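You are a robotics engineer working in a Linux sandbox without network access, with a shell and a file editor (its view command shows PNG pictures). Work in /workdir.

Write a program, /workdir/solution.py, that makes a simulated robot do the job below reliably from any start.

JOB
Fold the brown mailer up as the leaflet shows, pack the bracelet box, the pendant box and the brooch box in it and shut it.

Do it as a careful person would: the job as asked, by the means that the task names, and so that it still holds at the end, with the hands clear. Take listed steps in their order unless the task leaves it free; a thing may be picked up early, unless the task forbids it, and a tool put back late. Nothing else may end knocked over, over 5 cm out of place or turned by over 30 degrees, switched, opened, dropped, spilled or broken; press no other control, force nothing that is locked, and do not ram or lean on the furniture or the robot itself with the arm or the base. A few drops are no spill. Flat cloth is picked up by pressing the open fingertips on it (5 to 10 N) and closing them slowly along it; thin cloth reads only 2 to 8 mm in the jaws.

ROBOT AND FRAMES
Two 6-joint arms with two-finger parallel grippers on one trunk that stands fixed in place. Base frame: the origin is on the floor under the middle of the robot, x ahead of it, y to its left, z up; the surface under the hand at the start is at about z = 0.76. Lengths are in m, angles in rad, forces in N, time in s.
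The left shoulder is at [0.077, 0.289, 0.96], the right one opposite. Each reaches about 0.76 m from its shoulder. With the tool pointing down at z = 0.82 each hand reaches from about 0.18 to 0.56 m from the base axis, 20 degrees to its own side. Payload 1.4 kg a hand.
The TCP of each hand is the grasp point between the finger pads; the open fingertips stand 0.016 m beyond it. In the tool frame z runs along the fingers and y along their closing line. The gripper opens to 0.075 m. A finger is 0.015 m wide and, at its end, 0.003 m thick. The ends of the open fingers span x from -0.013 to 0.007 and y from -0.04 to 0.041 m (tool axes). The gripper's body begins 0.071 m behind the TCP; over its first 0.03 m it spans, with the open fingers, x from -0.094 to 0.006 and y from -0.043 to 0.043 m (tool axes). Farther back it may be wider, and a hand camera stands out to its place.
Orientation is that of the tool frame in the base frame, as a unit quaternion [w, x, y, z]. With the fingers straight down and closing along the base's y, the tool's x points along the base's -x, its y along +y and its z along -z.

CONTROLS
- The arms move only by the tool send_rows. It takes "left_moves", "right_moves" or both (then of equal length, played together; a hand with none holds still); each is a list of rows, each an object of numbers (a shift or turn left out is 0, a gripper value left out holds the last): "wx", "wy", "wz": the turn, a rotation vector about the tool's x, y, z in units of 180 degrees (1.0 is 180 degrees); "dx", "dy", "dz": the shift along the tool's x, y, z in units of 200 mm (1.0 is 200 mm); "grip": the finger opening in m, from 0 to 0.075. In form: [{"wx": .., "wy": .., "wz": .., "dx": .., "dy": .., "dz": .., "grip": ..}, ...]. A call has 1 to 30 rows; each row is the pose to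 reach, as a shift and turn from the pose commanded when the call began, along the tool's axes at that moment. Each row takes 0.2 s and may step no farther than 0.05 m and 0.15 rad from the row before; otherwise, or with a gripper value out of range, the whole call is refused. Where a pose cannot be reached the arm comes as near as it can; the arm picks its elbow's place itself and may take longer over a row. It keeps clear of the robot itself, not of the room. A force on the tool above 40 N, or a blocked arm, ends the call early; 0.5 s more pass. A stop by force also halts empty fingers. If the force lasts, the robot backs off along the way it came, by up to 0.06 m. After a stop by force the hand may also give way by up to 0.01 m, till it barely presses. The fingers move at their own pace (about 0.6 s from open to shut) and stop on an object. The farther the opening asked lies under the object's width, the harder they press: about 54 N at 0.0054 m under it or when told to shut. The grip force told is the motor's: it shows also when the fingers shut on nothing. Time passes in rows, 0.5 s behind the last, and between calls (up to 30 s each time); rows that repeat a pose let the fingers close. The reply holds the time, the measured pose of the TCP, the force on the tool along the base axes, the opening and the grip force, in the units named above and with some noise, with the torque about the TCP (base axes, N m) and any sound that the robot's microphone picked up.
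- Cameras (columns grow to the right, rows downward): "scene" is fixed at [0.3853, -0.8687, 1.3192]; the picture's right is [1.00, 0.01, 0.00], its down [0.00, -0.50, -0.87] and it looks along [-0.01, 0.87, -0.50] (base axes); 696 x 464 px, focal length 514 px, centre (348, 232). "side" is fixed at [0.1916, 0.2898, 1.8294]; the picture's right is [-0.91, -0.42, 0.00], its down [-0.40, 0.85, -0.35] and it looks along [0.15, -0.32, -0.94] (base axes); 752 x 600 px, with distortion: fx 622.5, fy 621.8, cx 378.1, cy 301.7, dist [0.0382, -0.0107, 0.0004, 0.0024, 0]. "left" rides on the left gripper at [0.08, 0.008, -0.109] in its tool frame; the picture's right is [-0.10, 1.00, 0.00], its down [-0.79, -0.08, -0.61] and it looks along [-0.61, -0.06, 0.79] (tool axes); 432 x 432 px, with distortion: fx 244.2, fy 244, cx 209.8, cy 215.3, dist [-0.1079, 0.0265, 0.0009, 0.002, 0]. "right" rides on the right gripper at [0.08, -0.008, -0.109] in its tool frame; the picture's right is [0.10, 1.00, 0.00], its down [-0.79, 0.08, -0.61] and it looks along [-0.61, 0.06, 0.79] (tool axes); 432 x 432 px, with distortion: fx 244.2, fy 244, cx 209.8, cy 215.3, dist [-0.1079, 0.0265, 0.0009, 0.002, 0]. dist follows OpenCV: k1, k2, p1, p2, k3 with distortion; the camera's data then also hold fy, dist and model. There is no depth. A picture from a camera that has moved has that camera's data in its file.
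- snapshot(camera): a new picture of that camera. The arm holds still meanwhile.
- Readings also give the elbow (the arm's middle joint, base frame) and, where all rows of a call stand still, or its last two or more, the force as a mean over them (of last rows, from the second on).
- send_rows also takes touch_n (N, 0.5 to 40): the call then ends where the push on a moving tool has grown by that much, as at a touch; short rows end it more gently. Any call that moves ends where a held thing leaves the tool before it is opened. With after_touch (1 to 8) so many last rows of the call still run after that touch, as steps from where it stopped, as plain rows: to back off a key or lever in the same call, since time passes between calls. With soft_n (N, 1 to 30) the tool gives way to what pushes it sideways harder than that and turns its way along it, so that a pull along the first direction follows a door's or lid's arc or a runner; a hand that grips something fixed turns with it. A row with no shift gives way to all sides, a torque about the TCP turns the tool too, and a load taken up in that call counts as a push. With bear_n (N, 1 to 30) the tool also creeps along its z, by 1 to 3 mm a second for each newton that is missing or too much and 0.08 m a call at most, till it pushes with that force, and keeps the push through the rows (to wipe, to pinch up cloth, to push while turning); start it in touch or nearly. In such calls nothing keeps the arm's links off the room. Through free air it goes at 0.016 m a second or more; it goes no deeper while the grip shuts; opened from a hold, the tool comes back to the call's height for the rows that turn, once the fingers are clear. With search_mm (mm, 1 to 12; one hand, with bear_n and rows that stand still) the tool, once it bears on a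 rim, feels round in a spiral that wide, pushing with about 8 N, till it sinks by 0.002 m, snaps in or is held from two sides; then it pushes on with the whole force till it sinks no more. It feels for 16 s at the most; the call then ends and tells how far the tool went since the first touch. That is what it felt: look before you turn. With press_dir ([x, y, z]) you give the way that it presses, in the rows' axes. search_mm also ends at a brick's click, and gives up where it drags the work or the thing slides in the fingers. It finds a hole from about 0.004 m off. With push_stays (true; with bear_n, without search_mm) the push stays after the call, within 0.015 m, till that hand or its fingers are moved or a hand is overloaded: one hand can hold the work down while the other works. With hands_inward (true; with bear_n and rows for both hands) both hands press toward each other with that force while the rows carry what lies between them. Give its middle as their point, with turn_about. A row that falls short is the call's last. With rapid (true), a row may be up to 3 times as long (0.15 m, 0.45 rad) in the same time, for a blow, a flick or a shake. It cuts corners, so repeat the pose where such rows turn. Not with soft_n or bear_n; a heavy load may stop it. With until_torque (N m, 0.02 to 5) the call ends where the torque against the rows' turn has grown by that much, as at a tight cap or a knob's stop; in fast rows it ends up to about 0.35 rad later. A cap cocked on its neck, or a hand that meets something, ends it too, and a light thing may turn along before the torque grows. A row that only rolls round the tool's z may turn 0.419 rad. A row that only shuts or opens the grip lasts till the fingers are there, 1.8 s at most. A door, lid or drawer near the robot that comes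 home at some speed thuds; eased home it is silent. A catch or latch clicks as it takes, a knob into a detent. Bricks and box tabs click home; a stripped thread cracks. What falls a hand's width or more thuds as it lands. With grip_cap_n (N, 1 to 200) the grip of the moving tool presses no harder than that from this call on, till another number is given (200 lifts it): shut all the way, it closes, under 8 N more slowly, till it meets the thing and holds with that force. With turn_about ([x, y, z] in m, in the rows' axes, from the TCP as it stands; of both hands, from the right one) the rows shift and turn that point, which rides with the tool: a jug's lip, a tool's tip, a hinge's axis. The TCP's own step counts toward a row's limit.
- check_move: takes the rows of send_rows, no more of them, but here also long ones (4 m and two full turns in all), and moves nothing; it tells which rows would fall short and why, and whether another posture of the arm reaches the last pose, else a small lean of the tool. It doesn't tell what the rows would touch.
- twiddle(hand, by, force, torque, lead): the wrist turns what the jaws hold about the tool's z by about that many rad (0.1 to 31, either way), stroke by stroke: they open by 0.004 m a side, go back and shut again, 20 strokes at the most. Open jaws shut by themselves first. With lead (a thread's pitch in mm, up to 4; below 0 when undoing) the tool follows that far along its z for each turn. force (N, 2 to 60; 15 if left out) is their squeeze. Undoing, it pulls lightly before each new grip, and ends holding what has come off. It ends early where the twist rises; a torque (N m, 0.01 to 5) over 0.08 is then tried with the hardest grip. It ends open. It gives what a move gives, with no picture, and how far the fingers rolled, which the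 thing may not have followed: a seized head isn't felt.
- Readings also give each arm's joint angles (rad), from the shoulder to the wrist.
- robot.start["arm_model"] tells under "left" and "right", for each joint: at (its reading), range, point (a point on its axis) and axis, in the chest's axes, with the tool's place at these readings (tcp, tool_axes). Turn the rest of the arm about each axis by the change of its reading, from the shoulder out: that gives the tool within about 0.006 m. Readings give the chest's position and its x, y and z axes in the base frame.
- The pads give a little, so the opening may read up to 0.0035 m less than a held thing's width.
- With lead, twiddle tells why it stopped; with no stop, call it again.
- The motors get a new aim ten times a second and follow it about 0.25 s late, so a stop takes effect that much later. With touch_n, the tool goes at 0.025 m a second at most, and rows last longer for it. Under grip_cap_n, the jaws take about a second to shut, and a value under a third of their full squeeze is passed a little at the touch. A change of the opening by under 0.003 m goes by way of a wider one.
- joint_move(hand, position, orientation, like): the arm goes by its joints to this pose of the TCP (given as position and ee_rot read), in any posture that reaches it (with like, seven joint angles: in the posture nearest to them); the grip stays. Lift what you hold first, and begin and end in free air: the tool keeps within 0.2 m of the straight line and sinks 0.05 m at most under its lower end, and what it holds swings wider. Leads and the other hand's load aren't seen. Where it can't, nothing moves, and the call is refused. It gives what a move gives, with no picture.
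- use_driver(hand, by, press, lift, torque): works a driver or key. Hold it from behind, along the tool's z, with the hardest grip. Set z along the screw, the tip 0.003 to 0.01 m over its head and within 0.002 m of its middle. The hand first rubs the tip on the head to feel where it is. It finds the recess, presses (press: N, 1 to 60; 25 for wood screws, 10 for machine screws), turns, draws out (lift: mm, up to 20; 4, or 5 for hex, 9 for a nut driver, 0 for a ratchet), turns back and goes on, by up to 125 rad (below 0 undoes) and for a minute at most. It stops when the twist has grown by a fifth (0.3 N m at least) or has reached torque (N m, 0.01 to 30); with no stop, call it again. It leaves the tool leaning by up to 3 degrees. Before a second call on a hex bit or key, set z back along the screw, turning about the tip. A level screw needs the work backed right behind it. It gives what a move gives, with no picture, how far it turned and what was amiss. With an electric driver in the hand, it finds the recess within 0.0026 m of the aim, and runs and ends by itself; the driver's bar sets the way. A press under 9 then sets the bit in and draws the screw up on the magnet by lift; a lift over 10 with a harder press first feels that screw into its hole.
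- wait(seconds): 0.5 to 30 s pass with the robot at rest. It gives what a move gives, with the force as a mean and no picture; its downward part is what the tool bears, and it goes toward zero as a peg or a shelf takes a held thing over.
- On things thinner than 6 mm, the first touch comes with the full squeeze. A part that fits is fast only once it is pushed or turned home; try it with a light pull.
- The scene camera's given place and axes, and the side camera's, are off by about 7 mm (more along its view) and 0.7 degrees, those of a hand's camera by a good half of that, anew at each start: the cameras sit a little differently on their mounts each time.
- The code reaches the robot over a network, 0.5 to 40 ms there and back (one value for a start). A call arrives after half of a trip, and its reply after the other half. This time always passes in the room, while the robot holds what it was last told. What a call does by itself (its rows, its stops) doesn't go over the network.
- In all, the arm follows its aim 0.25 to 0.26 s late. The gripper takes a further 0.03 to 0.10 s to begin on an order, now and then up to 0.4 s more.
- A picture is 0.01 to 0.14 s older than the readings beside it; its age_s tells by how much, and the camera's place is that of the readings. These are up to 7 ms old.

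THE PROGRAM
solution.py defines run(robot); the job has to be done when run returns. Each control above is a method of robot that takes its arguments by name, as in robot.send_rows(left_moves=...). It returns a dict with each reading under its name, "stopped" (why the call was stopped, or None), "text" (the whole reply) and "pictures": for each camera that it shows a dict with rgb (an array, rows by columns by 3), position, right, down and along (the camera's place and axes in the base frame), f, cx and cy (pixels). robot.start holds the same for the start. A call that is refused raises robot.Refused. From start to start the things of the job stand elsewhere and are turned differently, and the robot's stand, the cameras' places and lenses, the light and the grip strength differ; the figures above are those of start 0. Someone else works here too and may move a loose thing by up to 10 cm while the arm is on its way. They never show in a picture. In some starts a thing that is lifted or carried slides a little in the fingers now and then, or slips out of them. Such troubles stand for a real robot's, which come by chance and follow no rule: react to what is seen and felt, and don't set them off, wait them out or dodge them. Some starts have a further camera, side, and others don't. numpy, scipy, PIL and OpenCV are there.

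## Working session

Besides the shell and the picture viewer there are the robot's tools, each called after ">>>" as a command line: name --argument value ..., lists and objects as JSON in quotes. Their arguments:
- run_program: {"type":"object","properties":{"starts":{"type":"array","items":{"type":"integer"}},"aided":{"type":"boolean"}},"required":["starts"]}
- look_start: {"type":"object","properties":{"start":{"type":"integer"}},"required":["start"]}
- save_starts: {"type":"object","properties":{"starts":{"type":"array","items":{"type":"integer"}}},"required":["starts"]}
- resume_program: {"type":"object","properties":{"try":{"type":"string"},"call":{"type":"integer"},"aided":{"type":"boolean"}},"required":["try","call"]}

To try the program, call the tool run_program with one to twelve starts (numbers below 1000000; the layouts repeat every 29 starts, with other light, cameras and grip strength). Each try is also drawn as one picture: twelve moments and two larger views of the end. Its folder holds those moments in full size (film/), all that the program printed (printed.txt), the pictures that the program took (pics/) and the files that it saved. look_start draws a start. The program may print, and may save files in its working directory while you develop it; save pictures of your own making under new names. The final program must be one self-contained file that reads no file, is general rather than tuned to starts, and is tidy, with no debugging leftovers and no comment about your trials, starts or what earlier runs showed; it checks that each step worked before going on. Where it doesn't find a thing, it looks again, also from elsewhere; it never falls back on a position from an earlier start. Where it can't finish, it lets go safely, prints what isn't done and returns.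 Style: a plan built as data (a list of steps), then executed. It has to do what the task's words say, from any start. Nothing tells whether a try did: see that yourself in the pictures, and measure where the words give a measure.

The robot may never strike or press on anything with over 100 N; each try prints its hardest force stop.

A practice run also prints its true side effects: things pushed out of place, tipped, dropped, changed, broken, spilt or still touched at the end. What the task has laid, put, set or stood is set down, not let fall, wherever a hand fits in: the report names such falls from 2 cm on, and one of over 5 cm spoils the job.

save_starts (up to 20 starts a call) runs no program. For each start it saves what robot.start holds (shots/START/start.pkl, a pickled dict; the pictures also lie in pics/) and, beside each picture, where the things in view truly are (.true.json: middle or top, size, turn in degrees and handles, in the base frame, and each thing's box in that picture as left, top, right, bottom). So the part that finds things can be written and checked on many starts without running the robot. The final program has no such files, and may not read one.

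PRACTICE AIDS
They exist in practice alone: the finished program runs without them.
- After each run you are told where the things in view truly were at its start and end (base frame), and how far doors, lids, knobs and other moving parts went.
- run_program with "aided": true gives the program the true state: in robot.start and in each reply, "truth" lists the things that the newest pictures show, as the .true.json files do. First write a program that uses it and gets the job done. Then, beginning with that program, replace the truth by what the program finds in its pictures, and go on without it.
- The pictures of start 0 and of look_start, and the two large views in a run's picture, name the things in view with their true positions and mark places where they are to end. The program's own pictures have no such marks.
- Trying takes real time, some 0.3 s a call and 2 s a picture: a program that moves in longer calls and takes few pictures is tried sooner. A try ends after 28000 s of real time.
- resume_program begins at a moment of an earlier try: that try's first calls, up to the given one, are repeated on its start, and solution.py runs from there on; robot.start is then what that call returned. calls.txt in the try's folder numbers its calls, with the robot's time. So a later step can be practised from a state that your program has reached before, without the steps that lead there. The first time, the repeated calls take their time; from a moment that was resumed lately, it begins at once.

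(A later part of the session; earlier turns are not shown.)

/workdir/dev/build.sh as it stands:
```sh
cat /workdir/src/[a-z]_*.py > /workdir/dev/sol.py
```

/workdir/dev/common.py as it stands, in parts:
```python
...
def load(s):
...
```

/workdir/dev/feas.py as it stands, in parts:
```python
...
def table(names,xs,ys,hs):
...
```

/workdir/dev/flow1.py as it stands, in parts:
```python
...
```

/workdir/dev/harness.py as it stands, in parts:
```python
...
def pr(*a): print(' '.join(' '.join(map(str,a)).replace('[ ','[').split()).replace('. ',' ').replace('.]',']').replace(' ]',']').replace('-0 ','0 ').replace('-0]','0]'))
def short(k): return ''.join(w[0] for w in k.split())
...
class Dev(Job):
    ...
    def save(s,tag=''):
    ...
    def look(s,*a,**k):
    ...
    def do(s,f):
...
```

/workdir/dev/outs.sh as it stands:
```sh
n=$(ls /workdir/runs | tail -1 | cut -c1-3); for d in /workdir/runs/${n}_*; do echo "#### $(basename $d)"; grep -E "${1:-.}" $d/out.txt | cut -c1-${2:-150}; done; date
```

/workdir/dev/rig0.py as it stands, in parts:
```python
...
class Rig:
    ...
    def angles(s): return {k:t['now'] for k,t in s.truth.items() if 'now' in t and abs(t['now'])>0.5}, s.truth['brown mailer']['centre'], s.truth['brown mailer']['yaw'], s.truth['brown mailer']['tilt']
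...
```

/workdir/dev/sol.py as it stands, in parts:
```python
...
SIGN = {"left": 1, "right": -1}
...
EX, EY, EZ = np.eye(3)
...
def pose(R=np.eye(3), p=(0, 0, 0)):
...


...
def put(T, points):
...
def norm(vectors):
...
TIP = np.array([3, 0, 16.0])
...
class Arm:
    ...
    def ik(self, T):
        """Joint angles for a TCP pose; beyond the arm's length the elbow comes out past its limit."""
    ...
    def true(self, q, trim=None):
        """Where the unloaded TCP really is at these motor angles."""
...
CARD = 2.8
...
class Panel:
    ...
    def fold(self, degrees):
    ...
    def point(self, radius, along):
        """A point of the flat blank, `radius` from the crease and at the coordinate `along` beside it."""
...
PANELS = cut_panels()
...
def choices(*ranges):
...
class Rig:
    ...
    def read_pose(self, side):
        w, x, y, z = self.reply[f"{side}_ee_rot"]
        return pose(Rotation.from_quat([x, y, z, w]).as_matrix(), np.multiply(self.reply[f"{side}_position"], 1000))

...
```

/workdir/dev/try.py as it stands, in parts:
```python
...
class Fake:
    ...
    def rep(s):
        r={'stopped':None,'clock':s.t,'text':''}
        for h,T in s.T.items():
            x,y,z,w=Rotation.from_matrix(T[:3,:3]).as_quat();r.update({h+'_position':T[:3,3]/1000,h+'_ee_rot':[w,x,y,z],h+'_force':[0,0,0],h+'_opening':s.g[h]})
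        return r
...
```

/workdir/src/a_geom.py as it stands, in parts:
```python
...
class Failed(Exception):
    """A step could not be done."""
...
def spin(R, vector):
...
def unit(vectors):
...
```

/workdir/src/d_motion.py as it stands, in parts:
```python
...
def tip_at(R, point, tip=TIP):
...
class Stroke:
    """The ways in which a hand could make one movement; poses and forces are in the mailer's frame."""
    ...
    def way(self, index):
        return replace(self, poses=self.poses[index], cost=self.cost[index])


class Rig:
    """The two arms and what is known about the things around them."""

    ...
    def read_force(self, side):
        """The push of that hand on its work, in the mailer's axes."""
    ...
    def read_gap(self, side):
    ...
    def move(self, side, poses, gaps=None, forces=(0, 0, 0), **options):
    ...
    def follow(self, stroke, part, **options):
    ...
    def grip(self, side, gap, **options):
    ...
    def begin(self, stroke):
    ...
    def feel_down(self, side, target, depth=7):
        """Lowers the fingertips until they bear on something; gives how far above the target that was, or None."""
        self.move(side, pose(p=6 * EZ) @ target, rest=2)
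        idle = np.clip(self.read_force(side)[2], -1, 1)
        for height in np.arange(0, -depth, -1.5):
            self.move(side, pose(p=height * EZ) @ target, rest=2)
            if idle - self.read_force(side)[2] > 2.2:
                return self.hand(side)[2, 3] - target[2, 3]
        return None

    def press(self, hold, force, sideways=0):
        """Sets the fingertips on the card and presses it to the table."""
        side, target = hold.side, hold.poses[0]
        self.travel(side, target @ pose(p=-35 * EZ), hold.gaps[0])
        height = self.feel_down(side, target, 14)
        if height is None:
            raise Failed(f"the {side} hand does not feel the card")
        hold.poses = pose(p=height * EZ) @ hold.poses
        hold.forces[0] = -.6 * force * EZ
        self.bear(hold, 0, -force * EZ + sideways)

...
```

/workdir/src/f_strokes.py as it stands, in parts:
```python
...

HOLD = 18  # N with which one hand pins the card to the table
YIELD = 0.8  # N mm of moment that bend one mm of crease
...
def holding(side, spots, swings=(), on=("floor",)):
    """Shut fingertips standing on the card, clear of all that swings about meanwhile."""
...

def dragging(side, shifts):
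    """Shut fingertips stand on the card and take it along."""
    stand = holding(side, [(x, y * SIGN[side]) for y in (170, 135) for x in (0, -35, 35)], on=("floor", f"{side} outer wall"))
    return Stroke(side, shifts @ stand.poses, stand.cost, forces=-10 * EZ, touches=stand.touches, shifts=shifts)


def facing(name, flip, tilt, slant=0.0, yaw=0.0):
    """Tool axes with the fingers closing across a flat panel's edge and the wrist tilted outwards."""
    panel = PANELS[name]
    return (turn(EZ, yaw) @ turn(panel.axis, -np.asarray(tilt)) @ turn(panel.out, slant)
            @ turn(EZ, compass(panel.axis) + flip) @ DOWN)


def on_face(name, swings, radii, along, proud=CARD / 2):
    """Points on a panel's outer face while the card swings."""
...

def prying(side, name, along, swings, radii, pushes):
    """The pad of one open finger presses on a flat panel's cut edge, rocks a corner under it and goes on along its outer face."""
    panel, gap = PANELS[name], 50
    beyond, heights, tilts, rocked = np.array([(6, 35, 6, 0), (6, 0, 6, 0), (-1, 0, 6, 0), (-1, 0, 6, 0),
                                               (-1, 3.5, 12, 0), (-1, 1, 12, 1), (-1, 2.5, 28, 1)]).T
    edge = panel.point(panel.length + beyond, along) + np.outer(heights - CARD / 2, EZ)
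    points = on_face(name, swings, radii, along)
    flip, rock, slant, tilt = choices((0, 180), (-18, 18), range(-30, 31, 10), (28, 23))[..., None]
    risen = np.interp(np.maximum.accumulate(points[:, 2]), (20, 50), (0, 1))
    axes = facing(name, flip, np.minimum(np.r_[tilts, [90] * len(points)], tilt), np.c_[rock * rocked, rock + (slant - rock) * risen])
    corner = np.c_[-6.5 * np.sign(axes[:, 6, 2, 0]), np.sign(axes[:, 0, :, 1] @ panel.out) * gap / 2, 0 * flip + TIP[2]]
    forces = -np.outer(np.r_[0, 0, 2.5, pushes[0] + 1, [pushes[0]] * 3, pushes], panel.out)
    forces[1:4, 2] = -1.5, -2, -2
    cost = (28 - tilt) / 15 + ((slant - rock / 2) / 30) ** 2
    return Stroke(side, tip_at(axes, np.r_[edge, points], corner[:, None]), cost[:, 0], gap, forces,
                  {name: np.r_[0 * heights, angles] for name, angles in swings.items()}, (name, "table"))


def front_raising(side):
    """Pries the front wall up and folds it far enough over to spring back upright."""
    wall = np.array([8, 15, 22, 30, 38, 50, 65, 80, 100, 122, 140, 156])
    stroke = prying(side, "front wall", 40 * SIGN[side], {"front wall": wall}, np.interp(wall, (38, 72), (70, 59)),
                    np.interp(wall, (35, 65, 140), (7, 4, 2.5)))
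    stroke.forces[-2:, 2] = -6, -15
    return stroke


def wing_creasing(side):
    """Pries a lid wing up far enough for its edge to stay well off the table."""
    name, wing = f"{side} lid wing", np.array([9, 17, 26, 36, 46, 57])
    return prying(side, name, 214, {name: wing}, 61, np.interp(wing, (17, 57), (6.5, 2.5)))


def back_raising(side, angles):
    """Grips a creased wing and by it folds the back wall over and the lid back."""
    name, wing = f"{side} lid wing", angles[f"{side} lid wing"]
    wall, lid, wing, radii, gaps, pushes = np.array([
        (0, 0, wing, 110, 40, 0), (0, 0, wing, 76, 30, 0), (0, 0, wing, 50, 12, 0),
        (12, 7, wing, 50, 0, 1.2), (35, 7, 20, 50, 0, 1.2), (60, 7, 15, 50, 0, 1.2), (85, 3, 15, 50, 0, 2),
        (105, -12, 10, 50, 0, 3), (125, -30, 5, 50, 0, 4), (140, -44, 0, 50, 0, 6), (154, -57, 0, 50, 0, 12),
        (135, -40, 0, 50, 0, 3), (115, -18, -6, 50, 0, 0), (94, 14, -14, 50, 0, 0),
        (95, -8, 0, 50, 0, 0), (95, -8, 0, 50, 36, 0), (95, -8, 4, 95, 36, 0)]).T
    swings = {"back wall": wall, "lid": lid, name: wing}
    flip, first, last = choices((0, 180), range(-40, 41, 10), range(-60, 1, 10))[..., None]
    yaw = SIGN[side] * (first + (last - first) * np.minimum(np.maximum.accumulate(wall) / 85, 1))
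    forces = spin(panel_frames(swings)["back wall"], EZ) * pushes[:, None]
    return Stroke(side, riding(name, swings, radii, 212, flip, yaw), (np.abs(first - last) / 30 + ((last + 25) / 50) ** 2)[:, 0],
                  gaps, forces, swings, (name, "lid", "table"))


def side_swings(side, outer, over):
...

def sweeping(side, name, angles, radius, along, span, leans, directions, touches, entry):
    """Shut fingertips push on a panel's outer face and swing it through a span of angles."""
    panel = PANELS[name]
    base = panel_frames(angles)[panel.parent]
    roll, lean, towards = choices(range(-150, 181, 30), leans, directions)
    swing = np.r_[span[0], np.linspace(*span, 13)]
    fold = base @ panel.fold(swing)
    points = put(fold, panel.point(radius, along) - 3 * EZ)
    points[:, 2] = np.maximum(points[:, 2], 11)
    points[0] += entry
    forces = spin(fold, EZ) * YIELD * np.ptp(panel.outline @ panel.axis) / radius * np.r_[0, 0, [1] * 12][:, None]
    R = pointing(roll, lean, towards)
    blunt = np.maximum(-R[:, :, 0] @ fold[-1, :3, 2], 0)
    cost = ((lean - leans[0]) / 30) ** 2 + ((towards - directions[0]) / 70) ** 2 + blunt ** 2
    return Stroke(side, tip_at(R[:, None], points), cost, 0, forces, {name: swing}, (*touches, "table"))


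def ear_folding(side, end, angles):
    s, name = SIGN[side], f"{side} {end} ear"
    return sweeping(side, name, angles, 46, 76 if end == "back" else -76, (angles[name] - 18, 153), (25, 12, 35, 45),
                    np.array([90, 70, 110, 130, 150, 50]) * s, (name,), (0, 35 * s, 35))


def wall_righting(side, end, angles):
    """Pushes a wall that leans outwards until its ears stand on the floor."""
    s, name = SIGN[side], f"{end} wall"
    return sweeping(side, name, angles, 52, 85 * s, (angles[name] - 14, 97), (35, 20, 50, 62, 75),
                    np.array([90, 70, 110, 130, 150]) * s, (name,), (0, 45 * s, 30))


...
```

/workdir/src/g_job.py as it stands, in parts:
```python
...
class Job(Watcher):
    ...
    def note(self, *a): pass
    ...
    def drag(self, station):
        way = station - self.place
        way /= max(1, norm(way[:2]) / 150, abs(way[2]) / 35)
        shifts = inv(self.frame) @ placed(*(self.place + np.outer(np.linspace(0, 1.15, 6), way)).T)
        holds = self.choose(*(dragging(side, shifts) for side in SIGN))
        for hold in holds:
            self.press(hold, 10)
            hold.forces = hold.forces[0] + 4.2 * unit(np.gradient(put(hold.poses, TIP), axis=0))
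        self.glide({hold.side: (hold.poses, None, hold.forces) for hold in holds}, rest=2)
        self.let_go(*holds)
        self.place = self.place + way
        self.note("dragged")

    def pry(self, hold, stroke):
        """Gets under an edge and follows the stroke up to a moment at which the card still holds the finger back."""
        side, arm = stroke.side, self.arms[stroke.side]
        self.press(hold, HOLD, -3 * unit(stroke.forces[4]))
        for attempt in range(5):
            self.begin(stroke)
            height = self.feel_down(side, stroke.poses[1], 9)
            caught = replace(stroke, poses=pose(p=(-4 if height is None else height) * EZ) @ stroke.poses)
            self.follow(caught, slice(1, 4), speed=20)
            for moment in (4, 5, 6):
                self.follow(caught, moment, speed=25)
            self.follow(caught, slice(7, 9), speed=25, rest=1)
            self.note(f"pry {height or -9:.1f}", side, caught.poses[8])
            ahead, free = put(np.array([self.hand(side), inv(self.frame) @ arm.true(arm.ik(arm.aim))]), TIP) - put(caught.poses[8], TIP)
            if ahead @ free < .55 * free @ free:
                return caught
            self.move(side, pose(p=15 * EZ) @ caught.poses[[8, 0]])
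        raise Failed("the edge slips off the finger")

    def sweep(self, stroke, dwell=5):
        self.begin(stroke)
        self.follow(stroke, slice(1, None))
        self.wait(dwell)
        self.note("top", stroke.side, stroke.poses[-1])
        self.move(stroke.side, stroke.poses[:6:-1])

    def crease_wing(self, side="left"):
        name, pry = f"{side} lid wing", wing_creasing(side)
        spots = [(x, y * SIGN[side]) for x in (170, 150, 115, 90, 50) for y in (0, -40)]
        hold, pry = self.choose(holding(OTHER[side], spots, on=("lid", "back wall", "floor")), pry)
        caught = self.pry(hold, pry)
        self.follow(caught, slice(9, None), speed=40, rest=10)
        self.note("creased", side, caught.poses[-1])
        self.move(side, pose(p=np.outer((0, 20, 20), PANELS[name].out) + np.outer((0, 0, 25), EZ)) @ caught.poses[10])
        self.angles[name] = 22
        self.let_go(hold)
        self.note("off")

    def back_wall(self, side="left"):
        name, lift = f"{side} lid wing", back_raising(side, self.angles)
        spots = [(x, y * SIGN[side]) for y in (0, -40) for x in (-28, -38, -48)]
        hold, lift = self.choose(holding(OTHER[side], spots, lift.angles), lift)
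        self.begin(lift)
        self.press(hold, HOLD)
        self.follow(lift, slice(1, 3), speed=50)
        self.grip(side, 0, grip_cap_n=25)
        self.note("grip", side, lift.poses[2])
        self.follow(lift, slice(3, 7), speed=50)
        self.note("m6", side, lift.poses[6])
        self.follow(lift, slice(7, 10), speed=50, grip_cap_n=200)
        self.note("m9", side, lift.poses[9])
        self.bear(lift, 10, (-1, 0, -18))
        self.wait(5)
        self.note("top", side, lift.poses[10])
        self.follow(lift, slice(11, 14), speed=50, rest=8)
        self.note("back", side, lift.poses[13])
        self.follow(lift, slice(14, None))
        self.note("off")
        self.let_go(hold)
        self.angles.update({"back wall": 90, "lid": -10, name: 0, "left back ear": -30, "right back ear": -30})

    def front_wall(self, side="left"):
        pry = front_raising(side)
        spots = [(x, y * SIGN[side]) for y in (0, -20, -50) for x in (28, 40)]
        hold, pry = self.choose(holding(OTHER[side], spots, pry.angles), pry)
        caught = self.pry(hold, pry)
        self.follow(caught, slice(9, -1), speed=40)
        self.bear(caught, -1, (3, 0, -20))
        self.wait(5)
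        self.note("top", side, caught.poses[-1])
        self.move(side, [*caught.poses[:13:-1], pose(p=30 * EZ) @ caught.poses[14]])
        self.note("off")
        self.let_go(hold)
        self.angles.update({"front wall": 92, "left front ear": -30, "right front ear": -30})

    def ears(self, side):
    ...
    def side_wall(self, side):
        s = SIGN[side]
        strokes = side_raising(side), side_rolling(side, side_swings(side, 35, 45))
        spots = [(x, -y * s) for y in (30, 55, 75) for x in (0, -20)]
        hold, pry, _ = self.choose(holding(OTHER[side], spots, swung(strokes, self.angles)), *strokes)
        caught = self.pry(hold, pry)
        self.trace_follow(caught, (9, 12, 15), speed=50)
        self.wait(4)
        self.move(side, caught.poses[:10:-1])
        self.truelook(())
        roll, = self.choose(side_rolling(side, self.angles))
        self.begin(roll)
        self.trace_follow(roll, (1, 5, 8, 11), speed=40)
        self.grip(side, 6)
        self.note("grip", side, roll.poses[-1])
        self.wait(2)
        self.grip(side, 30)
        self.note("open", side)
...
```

```bash
cd /workdir/dev && python3 - <<'E'
import pickle
from sol import *
np.set_printoptions(precision=1,suppress=True,linewidth=200)
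t=pickle.load(open('../runs/040_start10/trace.pkl','rb'));st=pickle.load(open('../runs/040_start10/state71.pkl','rb'))
def tip(r,h):
    w,x,y,z=r[h+'_ee_rot'];a=st['arms'][h];return put(a.true(a.ik(pose(Rotation.from_quat([x,y,z,w]).as_matrix(),np.multiply(r[h+'_position'],1000)))),TIP)
for i in range(1,len(t)-1):
    r0,r,r2=t[i-1][1],t[i][1],t[i+1][1]
    if r['clock']<230 and all(r0[h+'_force'][2]>5 and r[h+'_force'][2]>3 for h in SIGN) and (norm(t[i][0]['left'][:3,3]-t[i-1][0]['left'][:3,3])>8) and norm(t[i][0]['right'][:3,3]-t[i-1][0]['right'][:3,3])>8:
        print(r['clock'],*[f"{h[0]} moved{tip(r,h)-tip(r0,h)} F0{r0[h+'_force']} F{r[h+'_force']} then{tip(r2,h)-tip(r,h)}" for h in SIGN],sep='\n   ')
L=pickle.load(open('../runs/040_start10/log.pkl','rb'))
print([(l['n'],l['place']) for l in L if l['cam']=='scene'][:6])
E
```

```text
29.5
   l moved[ -2.9 -30.4  -0.3] F0[0.1, 0.8, 8.8] F[0.6, 3.6, 9.7] then[-2.1  3.3  1.8]
   r moved[-19.5 -35.8   0.2] F0[1.0, 0.3, 11.4] F[3.8, 5.0, 10.4] then[1.6 1.  4.1]
154.3
   l moved[132.4  10.9  -0.6] F0[0.2, -0.3, 11.3] F[-4.5, -0.2, 10.1] then[2.6 3.8 2.4]
   r moved[-34.7 -10.4   0.2] F0[-0.3, 0.3, 11.9] F[3.3, -0.4, 9.1] then[ 3.3 -1.8  2.4]
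184.7
   l moved[46.1 -1.4  0.6] F0[0.3, 0.7, 9.2] F[-2.7, -0.4, 6.6] then[-1.   0.   0.6]
   r moved[-4.1 -1.5 -0.2] F0[-2.2, -1.8, 7.6] F[1.5, 0.4, 11.3] then[ 3.7 -3.5  3.7]
[(22, array([368., 135.,  23.])), (71, array([371.1, 138.1,  23.3])), (93, array([420., 140.,  -3.])), (113, array([420., 140.,  -3.])), (132, array([420., 140.,  -3.])), (162, array([410.7, 138.8,   0.4]))]
```

```bash
cd /workdir && python3 - <<'E'
p='src/f_strokes.py';s=open(p).read()
a=s.index('def prying');b=s.index('def back_raising')
s=s[:a]+'''def prying(side, name, along, swings, radii, pushes):
    """The pad of one open finger catches a flat panel's cut edge, lifts it and goes on along its outer face."""
    panel, gap = PANELS[name], 50
    beyond, heights, tilts = np.array([(6, 35, 6), (6, 0, 6), (0, 0, 6), (0, 2, 10), (0, 4, 28)]).T
    edge = panel.point(panel.length + beyond, along) + np.outer(heights - CARD / 2, EZ)
    points = on_face(name, swings, radii, along)
    flip, slant, tilt = choices((0, 180), range(-30, 31, 10), (42, 35, 28, 23))[..., None]
    risen = np.maximum.accumulate(points[:, 2])
    tilts = np.minimum(np.r_[tilts, np.interp(risen, (10, 18, 40, 65), (34, 42, 42, 28))], tilt)
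    axes = facing(name, flip, tilts, slant)
    finger = TIP + np.outer(np.sign(axes[:, 0, :, 1] @ panel.out) * gap / 2, EY)
    forces = -np.outer(np.r_[0, 0, [pushes[0]] * 3, pushes], panel.out)
    forces[1:3, 2] = -1.5, -2
    cost = ((42 - tilt) / 28) ** 2 + (slant / 25) ** 2
    return Stroke(side, tip_at(axes, np.r_[edge, points], finger[:, None]), cost[:, 0], gap, forces,
                  {name: np.r_[0 * heights, angles] for name, angles in swings.items()}, (name, "table"))


def front_raising(side):
    """Pries the front wall up and folds it far enough over to spring back upright."""
    wall = np.array([8, 15, 22, 30, 38, 50, 65, 80, 100, 122, 140, 156])
    stroke = prying(side, "front wall", 35 * SIGN[side], {"front wall": wall}, np.interp(wall, (38, 72), (70, 59)),
                    np.interp(wall, (35, 65, 140), (7.5, 4, 2.5)))
    stroke.forces[-2:, 2] = -6, -15
    return stroke


def wing_creasing(side):
    """Pries a lid wing up far enough for its edge to stay well off the table."""
    name, wing = f"{side} lid wing", np.array([9, 17, 26, 36, 46, 57])
    return prying(side, name, 216, {name: wing}, 61, np.interp(wing, (30, 57), (7, 3)))


'''+s[b:]
a=s.index('def dragging');b=s.index('def facing')
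s=s[:a]+'''def dragging(side, shifts):
    """Shut fingertips stand on the card and take it along."""
    spots = np.array([(-52, 170), (0, 240), (52, 170), (0, 170), (0, 135)]) * (1, SIGN[side])
    stand = holding(side, spots, on=("floor", *side_swings(side, 0, 0)))
    return Stroke(side, shifts @ stand.poses, stand.cost, forces=-10 * EZ, touches=stand.touches, shifts=shifts)


'''+s[b:]
open(p,'w').write(s)

p='src/d_motion.py';s=open(p).read()
s=s.replace('''cost=self.cost[index])
''','''cost=self.cost[index])

    def after(self, moment):
        return replace(self, poses=self.poses[moment:], gaps=self.gaps[moment:], forces=self.forces[moment:])
''');open(p,'w').write(s)

p='src/g_job.py';s=open(p).read()
a=s.index('    def pry(');b=s.index('    def sweep')
s=s[:a]+'''    def pry(self, hold, stroke):
        """Lifts an edge a little and lets it sink gently, so that it stays proud of the table for the finger to get under."""
        side, inward = stroke.side, unit(stroke.forces[3])
        self.press(hold, HOLD, -3 * inward)
        self.begin(stroke)
        height = self.feel_down(side, stroke.poses[1], 12)
        stroke = replace(stroke, poses=pose(p=height * EZ) @ stroke.poses)

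        def along_edge(speed, *rows):
            out, up, push, bear = np.transpose(rows)
            self.move(side, pose(p=np.outer(up, EZ) - np.outer(out, inward)) @ stroke.poses[2],
                      forces=np.outer(push, inward) - np.outer(bear, EZ), speed=speed)

        along_edge(20, (5, 0, 0, 1.5), (0, 0, 2.5, 2), (0, 0, 4.5, 2))
        along_edge(8, (0, 1, 2.5, 0), (0, 4, 2, 0), (0, 8, 0, 0), (3, 8, 0, 0))
        self.note(f"nick {height:.1f}")
        along_edge(20, (5, 3, 0, 0), (5, 0, 0, 1.5), (0, 0, 2.5, 2), (0, 0, 7, 2))
        self.follow(stroke, slice(3, 9), speed=25)
        self.note("pry", side, stroke.poses[8])
        return stroke.after(8)

'''+s[b:]
s=s.replace("self.follow(caught, slice(9, None), speed=40, rest=10)","self.follow(caught, slice(1, None), speed=40, rest=10)").replace("@ caught.poses[10])","@ caught.poses[0])")
s=s.replace('''        self.follow(caught, slice(9, -1), speed=40)
''','''        self.follow(caught, slice(1, -1), speed=40, rest=1)
        if self.read_force(side)[2] > -3:
            raise Failed("the front wall slipped off the finger")
''').replace("caught.poses[:13:-1], pose(p=30 * EZ) @ caught.poses[14]","caught.poses[:3:-1], pose(p=30 * EZ) @ caught.poses[4]")
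s=s.replace("(9, 12, 15)","(1, 4, 7)").replace("caught.poses[:10:-1]","caught.poses[:0:-1]")
s=s.replace('''        self.note("grip", side, lift.poses[2])
''','''        self.note("grip", side, lift.poses[2])
        self.expect_card_in(side)
''').replace('''        self.note("m9", side, lift.poses[9])
''','''        self.note("m9", side, lift.poses[9])
        self.expect_card_in(side)
''').replace('''    def sweep(''','''    def expect_card_in(self, side):
        if self.read_gap(side) < 1:
            raise Failed(f"the {side} hand has no card between its fingers")

    def sweep(''')
s=s.replace('''        for hold in holds:
            self.press(hold, 10)
            hold.forces = hold.forces[0] + 4.2 * unit(''','''        lengths = [norm(np.ptp(put(hold.poses, TIP), axis=0)) for hold in holds]
        for hold, force in zip(holds, 4 + 9 * np.divide(lengths, max(lengths))):
            self.press(hold, force)
            hold.forces = hold.forces[0] + .42 * force * unit(''')
open(p,'w').write(s)
p='src/d_motion.py';s=open(p).read()
s=s.replace('''gives how far above the target that was, or None."""''','''gives how far above the target that was."""''').replace('''        return None

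    def press''','''        raise Failed(f"the {side} hand feels nothing under it")

    def press''').replace('''        if height is None:
            raise Failed(f"the {side} hand does not feel the card")
''','')
open(p,'w').write(s)
E
sed -i 's/HOLD = 18/HOLD = 19/' src/f_strokes.py; sh dev/build.sh; cp dev/flow1.py solution.py;  python3 dev/try.py 24 | tail -22
```

```text
  plan 0.00 0.00 l r-89 l0 t-180 @[-61 169   3] | r r-44 l0 t-180 @[ -57 -171    3]
  plan 0.00 0.33 r r135 l40 t-140 @[170   0   4] | l r-0 l6 t90 @[216 140   3]
Traceback (most recent call last):
  File "/workdir/dev/sol.py", line 629, in __post_init__
    self.shifts = np.broadcast_to(self.shifts, (moments, 4, 4))
                  ~~~~~~~~~~~~~~~^^^^^^^^^^^^^^^^^^^^^^^^^^^^^^
ValueError: operands could not be broadcast together with remapped shapes [original->remapped]: (11,4,4)  and requested shape (3,4,4)
end clock 57 real 3 cpu 3
 robot time 57
```

>>> run_program --starts '[24,10]' --aided true

```text
start 24: the program ran to its end; ended at 80 s after 46 calls; force stops 0; side effects: sample mailer lid is still touched; sample mailer left dust is still touched; picture: runs/043_start24/film.png
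truly, at the start (base frame, m): brown mailer middle [0.396, 0.149, 0.761], turned -69.0 degrees; bracelet box middle [0.24, -0.19, 0.769], turned 79.0 degrees; brown mailer inside top [0.399, 0.151, 0.763], turned -69.0 degrees; pendant box middle [0.34, -0.249, 0.769], turned 52.0 degrees; brooch box middle [0.554, -0.144, 0.769], turned -35.0 degrees; brown mailer front wall middle [0.3, 0.114, 0.761], turned to 0.0 degrees (shut 90.0, open 0.0); brown mailer right front ear middle [0.349, -0.012, 0.761], turned to -0.0 degrees (shut 90.0, open 0.0); brown mailer left front ear middle [0.254, 0.241, 0.761], turned to -0.0 degrees (shut 90.0, open 0.0); brown mailer right outer wall middle [0.446, 0.015, 0.761], turned to 0.0 degrees (shut 90.0, open 0.0); brown mailer left outer wall middle [0.345, 0.284, 0.761], turned to 0.0 degrees (shut 90.0, open 0.0); brown mailer right wall top middle [0.46, -0.022, 0.761], turned to 0.0 degrees (shut 90.0, open 0.0); brown mailer left wall top middle [0.331, 0.321, 0.761], turned to 0.0 degrees (shut 90.0, open 0.0); brown mailer right inner wall middle [0.473, -0.058, 0.761], turned to 0.0 degrees (shut 90.0, open 0.0); brown mailer back wall middle [0.491, 0.185, 0.761], turned to -0.0 degrees (shut 90.0, open 0.0); brown mailer left inner wall middle [0.318, 0.357, 0.761], turned to 0.0 degrees (shut 90.0, open 0.0); brown mailer right back ear middle [0.537, 0.058, 0.761], turned to 0.0 degrees (shut 90.0, open 0.0)
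truly, at the end (base frame, m): brown mailer middle [0.372, 0.137, 0.762], turned -67.0 degrees; bracelet box middle [0.24, -0.19, 0.769], turned 79.0 degrees; brown mailer inside top [0.375, 0.138, 0.763], turned -67.0 degrees; pendant box middle [0.34, -0.249, 0.769], turned 52.0 degrees; brooch box middle [0.554, -0.144, 0.769], turned -35.0 degrees; brown mailer lid middle [0.558, 0.215, 0.761], turned to 0.0 degrees (shut 90.0, open 0.0); brown mailer left lid wing middle [0.513, 0.325, 0.778], turned to 37.0 degrees (shut 90.0, open 0.0); brown mailer back wall middle [0.466, 0.176, 0.761], turned to -0.0 degrees (shut 90.0, open 0.0); brown mailer left back ear middle [0.412, 0.3, 0.762], turned to 0.1 degrees (shut 90.0, open 0.0); brown mailer right lid wing middle [0.607, 0.101, 0.762], turned to 0.1 degrees (shut 90.0, open 0.0); brown mailer tuck flap middle [0.647, 0.253, 0.761], turned to 0.0 degrees (shut 90.0, open 0.0); brown mailer right back ear middle [0.517, 0.051, 0.762], turned to 0.0 degrees (shut 90.0, open 0.0); brown mailer left outer wall middle [0.316, 0.269, 0.761], turned to 0.0 degrees (shut 90.0, open 0.0); brown mailer right outer wall middle [0.427, 0.004, 0.762], turned to -0.0 degrees (shut 90.0, open 0.0); brown mailer left wall top middle [0.301, 0.305, 0.762], turned to 0.7 degrees (shut 90.0, open 0.0); brown mailer left inner wall middle [0.286, 0.34, 0.762], turned to -0.0 degrees (shut 90.0, open 0.0)
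truly, parts that move: brown mailer front wall turns from 90 (shut) to 0 (open) degrees: 0 at the start, 0 to 0.1 on the way, 0.1 at the end; brown mailer right front ear turns from 90 (shut) to 0 (open) degrees: -0 at the start, -0 to -0 on the way, 0 at the end; brown mailer left front ear turns from 90 (shut) to 0 (open) degrees: -0 at the start, -0 to -0 on the way, 0 at the end; brown mailer right outer wall turns from 90 (shut) to 0 (open) degrees: 0 at the start, -0.1 to 0 on the way, -0 at the end; brown mailer left outer wall turns from 90 (shut) to 0 (open) degrees: 0 at the start, -0.1 to 0 on the way, 0 at the end; brown mailer right wall top turns from 90 (shut) to 0 (open) degrees: 0 at the start, 0 to 0.5 on the way, 0.5 at the end; brown mailer left wall top turns from 90 (shut) to 0 (open) degrees: 0 at the start, 0 to 0.8 on the way, 0.7 at the end; brown mailer right inner wall turns from 90 (shut) to 0 (open) degrees: 0 at the start, 0 to 0 on the way, 0 at the end

start 10: the program ran to its end; ended at 73 s after 41 calls; force stops 0; side effects: sample mailer lid is still touched; sample mailer left dust is still touched; picture: runs/043_start10/film.png
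truly, at the start (base frame, m): brown mailer middle [0.388, 0.163, 0.761], turned -64.0 degrees; bracelet box middle [0.306, -0.15, 0.769], turned 144.0 degrees; brown mailer inside top [0.392, 0.165, 0.763], turned -64.0 degrees; pendant box middle [0.476, -0.173, 0.769], turned -97.0 degrees; brooch box middle [0.612, -0.091, 0.769], turned 83.0 degrees; brown mailer front wall middle [0.296, 0.119, 0.761], turned to 0.0 degrees (shut 90.0, open 0.0); brown mailer left front ear middle [0.239, 0.241, 0.761], turned to -0.0 degrees (shut 90.0, open 0.0); brown mailer right front ear middle [0.355, -0.002, 0.761], turned to -0.0 degrees (shut 90.0, open 0.0); brown mailer left outer wall middle [0.326, 0.293, 0.761], turned to 0.0 degrees (shut 90.0, open 0.0); brown mailer right outer wall middle [0.45, 0.033, 0.761], turned to 0.0 degrees (shut 90.0, open 0.0); brown mailer back wall middle [0.48, 0.207, 0.761], turned to -0.0 degrees (shut 90.0, open 0.0); brown mailer left wall top middle [0.309, 0.328, 0.761], turned to 0.0 degrees (shut 90.0, open 0.0); brown mailer right wall top middle [0.467, -0.002, 0.761], turned to 0.0 degrees (shut 90.0, open 0.0); brown mailer right inner wall middle [0.484, -0.036, 0.761], turned to 0.0 degrees (shut 90.0, open 0.0); brown mailer left back ear middle [0.421, 0.328, 0.761], turned to 0.0 degrees (shut 90.0, open 0.0); brown mailer left inner wall middle [0.293, 0.363, 0.761], turned to 0.0 degrees (shut 90.0, open 0.0)
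truly, at the end (base frame, m): brown mailer middle [0.378, 0.14, 0.762], turned -66.0 degrees; bracelet box middle [0.306, -0.15, 0.769], turned 144.0 degrees; brown mailer inside top [0.382, 0.142, 0.763], turned -66.0 degrees; pendant box middle [0.476, -0.173, 0.769], turned -97.0 degrees; brooch box middle [0.612, -0.091, 0.769], turned 83.0 degrees; brown mailer lid middle [0.563, 0.222, 0.761], turned to 0.0 degrees (shut 90.0, open 0.0); brown mailer left lid wing middle [0.516, 0.33, 0.778], turned to 37.4 degrees (shut 90.0, open 0.0); brown mailer back wall middle [0.472, 0.181, 0.761], turned to -0.0 degrees (shut 90.0, open 0.0); brown mailer right lid wing middle [0.614, 0.109, 0.762], turned to 0.1 degrees (shut 90.0, open 0.0); brown mailer left back ear middle [0.416, 0.304, 0.762], turned to 0.1 degrees (shut 90.0, open 0.0); brown mailer tuck flap middle [0.652, 0.261, 0.761], turned to 0.0 degrees (shut 90.0, open 0.0); brown mailer right back ear middle [0.525, 0.057, 0.762], turned to 0.0 degrees (shut 90.0, open 0.0); brown mailer right outer wall middle [0.437, 0.008, 0.762], turned to -0.0 degrees (shut 90.0, open 0.0); brown mailer left outer wall middle [0.32, 0.272, 0.762], turned to 0.0 degrees (shut 90.0, open 0.0); brown mailer left wall top middle [0.304, 0.307, 0.762], turned to 0.5 degrees (shut 90.0, open 0.0); brown mailer left inner wall middle [0.289, 0.342, 0.762], turned to -0.0 degrees (shut 90.0, open 0.0)
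truly, parts that move: brown mailer front wall turns from 90 (shut) to 0 (open) degrees: 0 at the start, 0 to 0.1 on the way, 0.1 at the end; brown mailer left front ear turns from 90 (shut) to 0 (open) degrees: -0 at the start, -0 to -0 on the way, 0 at the end; brown mailer right front ear turns from 90 (shut) to 0 (open) degrees: -0 at the start, -0 to -0 on the way, 0 at the end; brown mailer left outer wall turns from 90 (shut) to 0 (open) degrees: 0 at the start, -0.1 to 0 on the way, 0 at the end; brown mailer right outer wall turns from 90 (shut) to 0 (open) degrees: 0 at the start, -0.1 to 0 on the way, -0 at the end; brown mailer back wall turns from 90 (shut) to 0 (open) degrees: -0 at the start, -0 to -0 on the way, -0 at the end; brown mailer left wall top turns from 90 (shut) to 0 (open) degrees: 0 at the start, 0 to 0.5 on the way, 0.5 at the end; brown mailer right wall top turns from 90 (shut) to 0 (open) degrees: 0 at the start, 0 to 0.4 on the way, 0 at the end
```

```bash
cd /workdir && sh dev/outs.sh '.' 170 | grep -v 'look$'
```

```text
#### 043_start10
  plan 0.00 0.00 l r-91 l0 t-180 @[-56 166   3] | r r-91 l0 t-180 @[ -59 -174    3]
16 dragged off[3.3 3.7 0.9]
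  plan 0.00 0.33 r r135 l40 t-160 @[170   0   4] | l r-0 l6 t90 @[216 140   3]
39 nick -1.0 llw=1.4 off[1.7 0.4 0.1]
41 pry l tip[215 124 52] F[0 -2 1] lag[-1.1 -4.2 -0.1] llw=37.4 off[1.7 0.4 0.1]
Traceback (most recent call last):
  File "/workdir/dev/sol.py", line 629, in __post_init__
    self.shifts = np.broadcast_to(self.shifts, (moments, 4, 4))
                  ~~~~~~~~~~~~~~~^^^^^^^^^^^^^^^^^^^^^^^^^^^^^^
ValueError: operands could not be broadcast together with remapped shapes [original->remapped]: (11,4,4)  and requested shape (3,4,4)
end clock 72 real 117 cpu 3
#### 043_start24
  plan 0.00 0.00 l r-90 l0 t-180 @[-60 168   3] | r r-90 l0 t-180 @[ -57 -172    3]
21 dragged off[0.1 1.2 0]
  plan 0.00 0.33 r r135 l40 t-160 @[170   0   4] | l r-0 l6 t90 @[216 140   3]
44 nick -2.7 llw=1.4 off[2.6 0.8 0.1]
46 pry l tip[215 123 51] F[1 -2 2] lag[-1.4 -5.5 0.5] llw=37.0 off[2.6 0.8 0.1]
Traceback (most recent call last):
  File "/workdir/dev/sol.py", line 629, in __post_init__
    self.shifts = np.broadcast_to(self.shifts, (moments, 4, 4))
                  ~~~~~~~~~~~~~~~^^^^^^^^^^^^^^^^^^^^^^^^^^^^^^
ValueError: operands could not be broadcast together with remapped shapes [original->remapped]: (11,4,4)  and requested shape (3,4,4)
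end clock 80 real 129 cpu 3
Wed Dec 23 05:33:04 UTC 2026
```

```bash
cd /workdir && sed -i 's/return replace(self, poses=self.poses\[moment:\], gaps=self.gaps\[moment:\], forces=self.forces\[moment:\])/return Stroke(self.side, self.poses[moment:], self.cost, self.gaps[moment:], self.forces[moment:])/' src/d_motion.py && sh dev/build.sh && python3 dev/try.py 24 | grep -v plan | tail -8
```

```text
FAILED 39 the left hand has no card between its fingers ['back_wall', 'expect_card_in']
end clock 78 real 4 cpu 4
 robot time 78
```

```bash
cd /workdir && sed -i "s/h+'_opening':s.g\[h\]/h+'_opening':max(s.g[h],.002)/" dev/try.py && python3 dev/try.py 24 | grep -v plan | tail -8
```

```text
== state 53 back clock 109 real 4
== state 91 front clock 197 real 7
== state 133 ears clock 299 real 10
== state 133 right clock 299 real 10
FAILED 148 there is no room for the hands ['side_wall', 'choose', 'choose']
end clock 340 real 11 cpu 12
 robot time 340
```

>>> run_program --starts '[24,10]' --aided true

```text
start 24: the program ran to its end; ended at 276 s after 142 calls; force stops 1, the hardest at 53 N; side effects: sample mailer right side is still touched; picture: runs/044_start24/film.png
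truly, at the start (base frame, m): brown mailer middle [0.396, 0.149, 0.761], turned -69.0 degrees; bracelet box middle [0.24, -0.19, 0.769], turned 79.0 degrees; brown mailer inside top [0.399, 0.151, 0.763], turned -69.0 degrees; pendant box middle [0.34, -0.249, 0.769], turned 52.0 degrees; brooch box middle [0.554, -0.144, 0.769], turned -35.0 degrees; brown mailer front wall middle [0.3, 0.114, 0.761], turned to 0.0 degrees (shut 90.0, open 0.0); brown mailer right front ear middle [0.349, -0.012, 0.761], turned to -0.0 degrees (shut 90.0, open 0.0); brown mailer left front ear middle [0.254, 0.241, 0.761], turned to -0.0 degrees (shut 90.0, open 0.0); brown mailer right outer wall middle [0.446, 0.015, 0.761], turned to 0.0 degrees (shut 90.0, open 0.0); brown mailer left outer wall middle [0.345, 0.284, 0.761], turned to 0.0 degrees (shut 90.0, open 0.0); brown mailer right wall top middle [0.46, -0.022, 0.761], turned to 0.0 degrees (shut 90.0, open 0.0); brown mailer left wall top middle [0.331, 0.321, 0.761], turned to 0.0 degrees (shut 90.0, open 0.0); brown mailer right inner wall middle [0.473, -0.058, 0.761], turned to 0.0 degrees (shut 90.0, open 0.0); brown mailer back wall middle [0.491, 0.185, 0.761], turned to -0.0 degrees (shut 90.0, open 0.0); brown mailer left inner wall middle [0.318, 0.357, 0.761], turned to 0.0 degrees (shut 90.0, open 0.0); brown mailer right back ear middle [0.537, 0.058, 0.761], turned to 0.0 degrees (shut 90.0, open 0.0)
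truly, at the end (base frame, m): brown mailer middle [0.427, 0.139, 0.762], turned -93.0 degrees; bracelet box middle [0.24, -0.19, 0.769], turned 79.0 degrees; brown mailer inside top [0.431, 0.139, 0.763], turned -93.0 degrees; pendant box middle [0.34, -0.249, 0.769], turned 52.0 degrees; brooch box middle [0.554, -0.144, 0.769], turned -35.0 degrees; brown mailer right outer wall middle [0.419, -0.004, 0.762], turned to -0.0 degrees (shut 90.0, open 0.0); brown mailer right wall top middle [0.417, -0.043, 0.762], turned to 0.4 degrees (shut 90.0, open 0.0); brown mailer left front ear middle [0.347, 0.274, 0.793], turned to -31.1 degrees (shut 90.0, open 0.0); brown mailer right inner wall middle [0.415, -0.082, 0.762], turned to -0.0 degrees (shut 90.0, open 0.0); brown mailer right back ear middle [0.509, 0.006, 0.793], turned to -37.7 degrees (shut 90.0, open 0.0); brown mailer right front ear middle [0.331, 0.014, 0.793], turned to -33.8 degrees (shut 90.0, open 0.0); brown mailer left wall top middle [0.437, 0.322, 0.762], turned to 0.2 degrees (shut 90.0, open 0.0); brown mailer left outer wall middle [0.435, 0.283, 0.762], turned to 0.0 degrees (shut 90.0, open 0.0); brown mailer left inner wall middle [0.439, 0.36, 0.762], turned to -0.0 degrees (shut 90.0, open 0.0); brown mailer right lid wing middle [0.534, 0.01, 0.885], turned to 0.1 degrees (shut 90.0, open 0.0); brown mailer back wall middle [0.498, 0.136, 0.797], turned to 83.3 degrees (shut 90.0, open 0.0)
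truly, parts that move: brown mailer front wall turns from 90 (shut) to 0 (open) degrees: 0 at the start, 0 to 156.1 on the way, 92.8 at the end; brown mailer right front ear turns from 90 (shut) to 0 (open) degrees: -0 at the start, -61.6 to 0.1 on the way, -33.8 at the end; brown mailer left front ear turns from 90 (shut) to 0 (open) degrees: -0 at the start, -56.1 to -0 on the way, -31.1 at the end; brown mailer right outer wall turns from 90 (shut) to 0 (open) degrees: 0 at the start, -0.1 to 0.1 on the way, -0 at the end; brown mailer left outer wall turns from 90 (shut) to 0 (open) degrees: 0 at the start, -0.3 to 0 on the way, 0 at the end; brown mailer right wall top turns from 90 (shut) to 0 (open) degrees: 0 at the start, 0 to 0.4 on the way, 0.4 at the end; brown mailer left wall top turns from 90 (shut) to 0 (open) degrees: 0 at the start, 0 to 0.7 on the way, 0.2 at the end; brown mailer right inner wall turns from 90 (shut) to 0 (open) degrees: 0 at the start, 0 to 0 on the way, -0 at the end

start 10: the program ran to its end; ended at 113 s after 59 calls; force stops 1, the hardest at 41 N; side effects: sample mailer is still touched; sample mailer left dust is still touched; picture: runs/044_start10/film.png
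truly, at the start (base frame, m): brown mailer middle [0.388, 0.163, 0.761], turned -64.0 degrees; bracelet box middle [0.306, -0.15, 0.769], turned 144.0 degrees; brown mailer inside top [0.392, 0.165, 0.763], turned -64.0 degrees; pendant box middle [0.476, -0.173, 0.769], turned -97.0 degrees; brooch box middle [0.612, -0.091, 0.769], turned 83.0 degrees; brown mailer front wall middle [0.296, 0.119, 0.761], turned to 0.0 degrees (shut 90.0, open 0.0); brown mailer left front ear middle [0.239, 0.241, 0.761], turned to -0.0 degrees (shut 90.0, open 0.0); brown mailer right front ear middle [0.355, -0.002, 0.761], turned to -0.0 degrees (shut 90.0, open 0.0); brown mailer left outer wall middle [0.326, 0.293, 0.761], turned to 0.0 degrees (shut 90.0, open 0.0); brown mailer right outer wall middle [0.45, 0.033, 0.761], turned to 0.0 degrees (shut 90.0, open 0.0); brown mailer back wall middle [0.48, 0.207, 0.761], turned to -0.0 degrees (shut 90.0, open 0.0); brown mailer left wall top middle [0.309, 0.328, 0.761], turned to 0.0 degrees (shut 90.0, open 0.0); brown mailer right wall top middle [0.467, -0.002, 0.761], turned to 0.0 degrees (shut 90.0, open 0.0); brown mailer right inner wall middle [0.484, -0.036, 0.761], turned to 0.0 degrees (shut 90.0, open 0.0); brown mailer left back ear middle [0.421, 0.328, 0.761], turned to 0.0 degrees (shut 90.0, open 0.0); brown mailer left inner wall middle [0.293, 0.363, 0.761], turned to 0.0 degrees (shut 90.0, open 0.0)
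truly, at the end (base frame, m): brown mailer middle [0.377, 0.132, 0.762], turned -71.0 degrees; bracelet box middle [0.306, -0.15, 0.769], turned 144.0 degrees; brown mailer inside top [0.381, 0.133, 0.763], turned -71.0 degrees; pendant box middle [0.476, -0.173, 0.769], turned -97.0 degrees; brooch box middle [0.612, -0.091, 0.769], turned 83.0 degrees; brown mailer left lid wing middle [0.369, 0.26, 0.894], turned to 5.2 degrees (shut 90.0, open 0.0); brown mailer front wall middle [0.281, 0.099, 0.762], turned to 1.1 degrees (shut 90.0, open 0.0); brown mailer back wall middle [0.435, 0.151, 0.797], turned to 98.5 degrees (shut 90.0, open 0.0); brown mailer left back ear middle [0.391, 0.279, 0.795], turned to 0.1 degrees (shut 90.0, open 0.0); brown mailer lid middle [0.412, 0.144, 0.894], turned to 8.5 degrees (shut 90.0, open 0.0); brown mailer left outer wall middle [0.33, 0.268, 0.762], turned to 0.1 degrees (shut 90.0, open 0.0); brown mailer left front ear middle [0.238, 0.227, 0.762], turned to 0.1 degrees (shut 90.0, open 0.0); brown mailer right outer wall middle [0.424, -0.005, 0.762], turned to 0.0 degrees (shut 90.0, open 0.0); brown mailer left wall top middle [0.317, 0.305, 0.762], turned to 0.5 degrees (shut 90.0, open 0.0); brown mailer right front ear middle [0.325, -0.029, 0.762], turned to 0.0 degrees (shut 90.0, open 0.0); brown mailer left inner wall middle [0.305, 0.341, 0.762], turned to -0.0 degrees (shut 90.0, open 0.0)
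truly, parts that move: brown mailer front wall turns from 90 (shut) to 0 (open) degrees: 0 at the start, 0 to 1.1 on the way, 1.1 at the end; brown mailer left front ear turns from 90 (shut) to 0 (open) degrees: -0 at the start, -0 to 0.1 on the way, 0.1 at the end; brown mailer right front ear turns from 90 (shut) to 0 (open) degrees: -0 at the start, -0 to -0 on the way, 0 at the end; brown mailer left outer wall turns from 90 (shut) to 0 (open) degrees: 0 at the start, 0 to 0.1 on the way, 0.1 at the end; brown mailer right outer wall turns from 90 (shut) to 0 (open) degrees: 0 at the start, -0.1 to 0 on the way, 0 at the end; brown mailer back wall turns from 90 (shut) to 0 (open) degrees: -0 at the start, -0 to 98.5 on the way, 98.5 at the end; brown mailer left wall top turns from 90 (shut) to 0 (open) degrees: 0 at the start, 0 to 0.5 on the way, 0.5 at the end; brown mailer right wall top turns from 90 (shut) to 0 (open) degrees: 0 at the start, 0 to 0.4 on the way, 0 at the end
```

```bash
cd /workdir && sh dev/outs.sh '.' 170 | grep -v 'look$' | grep -v '  plan 0.[0-3]'
```

```text
#### 044_start10
16 dragged off[3.1 3.1 0.8]
39 nick -1.3 llw=1.3 off[2.3 0.7 0.2]
41 pry l tip[215 122 52] F[-2 -2 2] lag[-1.1 -6.4 0.9] llw=39.6 off[2.3 0.7 0.2]
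42 creased l tip[216 107 64] F[1 -1 2] lag[-0.4 -3.1 -1.2] llw=57.7 off[2.4 0.7 0.2]
45 off llw=28.8
57 grip l tip[211 125 12] F[0 0 0] gap 2.3 lag[-0.4 1.1 -0.4] llw=22.1 off[1.2 0.5 0.1]
58 m6 l tip[72 130 139] F[-1 -5 -5] gap 2.3 lag[5.5 1.1 3.3] bw=77.1 llw=17.0 l=11.7 off[1.2 0.6 0]
59 STOP stopped in row 9 (left hand): the force on the tool passed its limit a [0.5, 0.3, 4.1] [0.5, -0.1, 0.1] fw=1.1 bw=98.5 llw=5.2 l=8.5 off[-2.6 -5.9 -4.8]
FAILED 59 an arm was stopped: stopped in row 9 (left hand): the force on the tool passed its limit at 41 N (the readings ['back_wall', 'follow', 'move']
end clock 113 real 190 cpu 4
#### 044_start24
19 dragged off[2.3 1.6 0.5]
43 nick -2.5 llw=1.4 off[3.3 0.8 0.1]
45 pry l tip[215 124 50] F[1 -2 1] lag[-1 -4.3 -0.2] llw=35.6 off[3.3 0.9 0.1]
46 creased l tip[215 108 63] F[-1 -1 2] lag[-0.8 -2.7 -0.6] llw=55.9 off[3.3 1 0]
49 off llw=27.3 off[2.7 0.9 0]
60 grip l tip[210 126 13] F[0 0 0] gap 2.4 lag[-0.7 1.8 0.3] llw=22.4 l=-1.1 off[3 0.7 0]
61 m6 l tip[69 132 135] F[-3 -4 -2] gap 2.4 lag[2.5 3.3 -0.9] bw=81.8 llw=17.5 l=6.4 off[2.8 0.7 0]
62 m9 l tip[ 7 132 111] F[-1 -11 -11] gap 2.0 lag[1.3 2.6 0.1] bw=136.9 lbe=-2.9 llw=1.3 l=-39.0 off[2.9 -1 -0.4]
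68 top l tip[-7 137 83] F[-2 5 -14] gap 2.4 lag[-2.4 7.6 -12.4] bw=160.5 rbe=-75.6 lbe=-75.6 llw=0.4 l=-62.0 off[2.8 -0.9 -0.5]
69 back l tip[40 132 131] F[1 0 1] gap 2.0 lag[-9.8 3.7 -4.4] bw=112.4 lbe=-42.0 llw=-12.8 l=-9.6 off[2.9 -0.9 -0.5]
70 off bw=91.3 llw=3.6 l=-22.5 off[3 -0.9 -0.4]
77 look rbe=-42.0
== state 77 back clock 143 real 246
93 dragged off[1.4 0.4 0.1] e21
98 look bw=82.9 e3
112 nick 0.0 fw=0.9 rbe=-38.1 lbe=-40.5 l=-32.1 off[2.6 0.5 0.5]
114 pry l tip[-97 39 50] F[6 -1 2] lag[8.6 4 3.3] fw=32.9 lbe=-39.2 off[3 0.7 0.2]
121 top l tip[4 39 31] F[ 3 1 -20] lag[-5.1 3.8 -7.3] fw=156.1 rfe=-61.6 lfe=-56.1 off[3.1 0.7 0.2]
122 off fw=92.8 rfe=-33.8 lfe=-30.6 off[3.3 0.7 0.1]
129 look l=-31.2
== state 129 front clock 241 real 412
138 top l tip[49 65 16] F[1 0 0] lag[4.4 -0.2 2.2] lbe=-44.5
140 off
142 STOP stopped in row 5 (left hand): the force on the tool passed its limit a [0.3, 0.3, 0.1] [-0.7, -0.9, 1.0] e7
FAILED 142 an arm was stopped: stopped in row 5 (left hand): the force on the tool passed its limit at 53 N (the readings ['ears', 'sweep', 'follow']
end clock 276 real 466 cpu 9
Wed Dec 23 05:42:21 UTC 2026
```

```bash
cd /workdir && python3 - <<'E'
p='src/f_strokes.py';s=open(p).read()
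s=s.replace("    points[0] += entry\n","    points[0] += spin(fold[0], entry) + 30 * EZ\n").replace("(0, 35 * s, 35))","(0, 40 * s, 0))").replace("(0, 45 * s, 30))","(0, 45 * s, 0))")
s=s.replace("(115, -18, -6, 50, 0, 0), (94, 14, -14, 50, 0, 0),","(115, -18, -6, 50, 0, 0), (88, 26, -14, 50, 0, -4),")
s=s.replace("angles[name] - 18, 153","angles[name] - 20, 153")
open(p,'w').write(s)
p='src/g_job.py';s=open(p).read()
s=s.replace('''        self.begin(lift)
        self.press(hold, HOLD)''','''        self.begin(lift)
        self.press(hold, 12)''')
s=s.replace('''        self.follow(lift, slice(7, 10), speed=50, grip_cap_n=200)
''','''        lift.forces[7:] += np.clip(lift.forces[6] - self.read_force(side), -6, 6)
        self.follow(lift, slice(7, 10), speed=50)
        self.grip(side, 0, grip_cap_n=200)
''').replace("(-1, 0, -18)","(-1, 0, -15)")
open(p,'w').write(s)
E
sh dev/build.sh; cat > solution.py <<'E'
import sys; sys.path.insert(0,'/workdir/dev')
from harness import *
def run(robot):
    j=Dev(robot,('044_start24',129))
    def f():
        for h in SIGN: j.ears(h);j.look()
        j.save('ears');pr({short(k):v for k,v in j.angles.items() if abs(v)>2})
        for h in SIGN: j.side_wall(h);j.look();j.save('side')
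    j.do(f)
E
python3 dev/try.py 24 | tail
```

```text
  plan 0.00 0.08 r r-45 l0 t-180 @[   0 -145    3] | l r90 l25 t110 @[108 126  11] | l r-60 l25 t90 @[-103  132   13]
  plan 0.50 0.73 l r45 l0 t-180 @[  0 145   3] | r r-60 l35 t-110 @[ 108 -127   11] | r r60 l25 t-90 @[-105 -130   13]
== state 171 ears clock 99 real 4
{'fw': 92.8, 'bw': 82.3, 'l': -31.2, 'lfe': -30.6, 'lbe': -38.7, 'llw': 3.6, 'rfe': -33.8, 'rbe': -37.7}
  plan 0.00 0.11 r r-45 l15 t-120 @[  0 -30   3] | l r-0 l6 t90 @[ -6 236   3] | l r-0 l10 t90 @[ -3 223  74]
FAILED 186 there is no room for the hands ['side_wall', 'choose', 'choose']
end clock 139 real 5 cpu 6
 robot time 139
```

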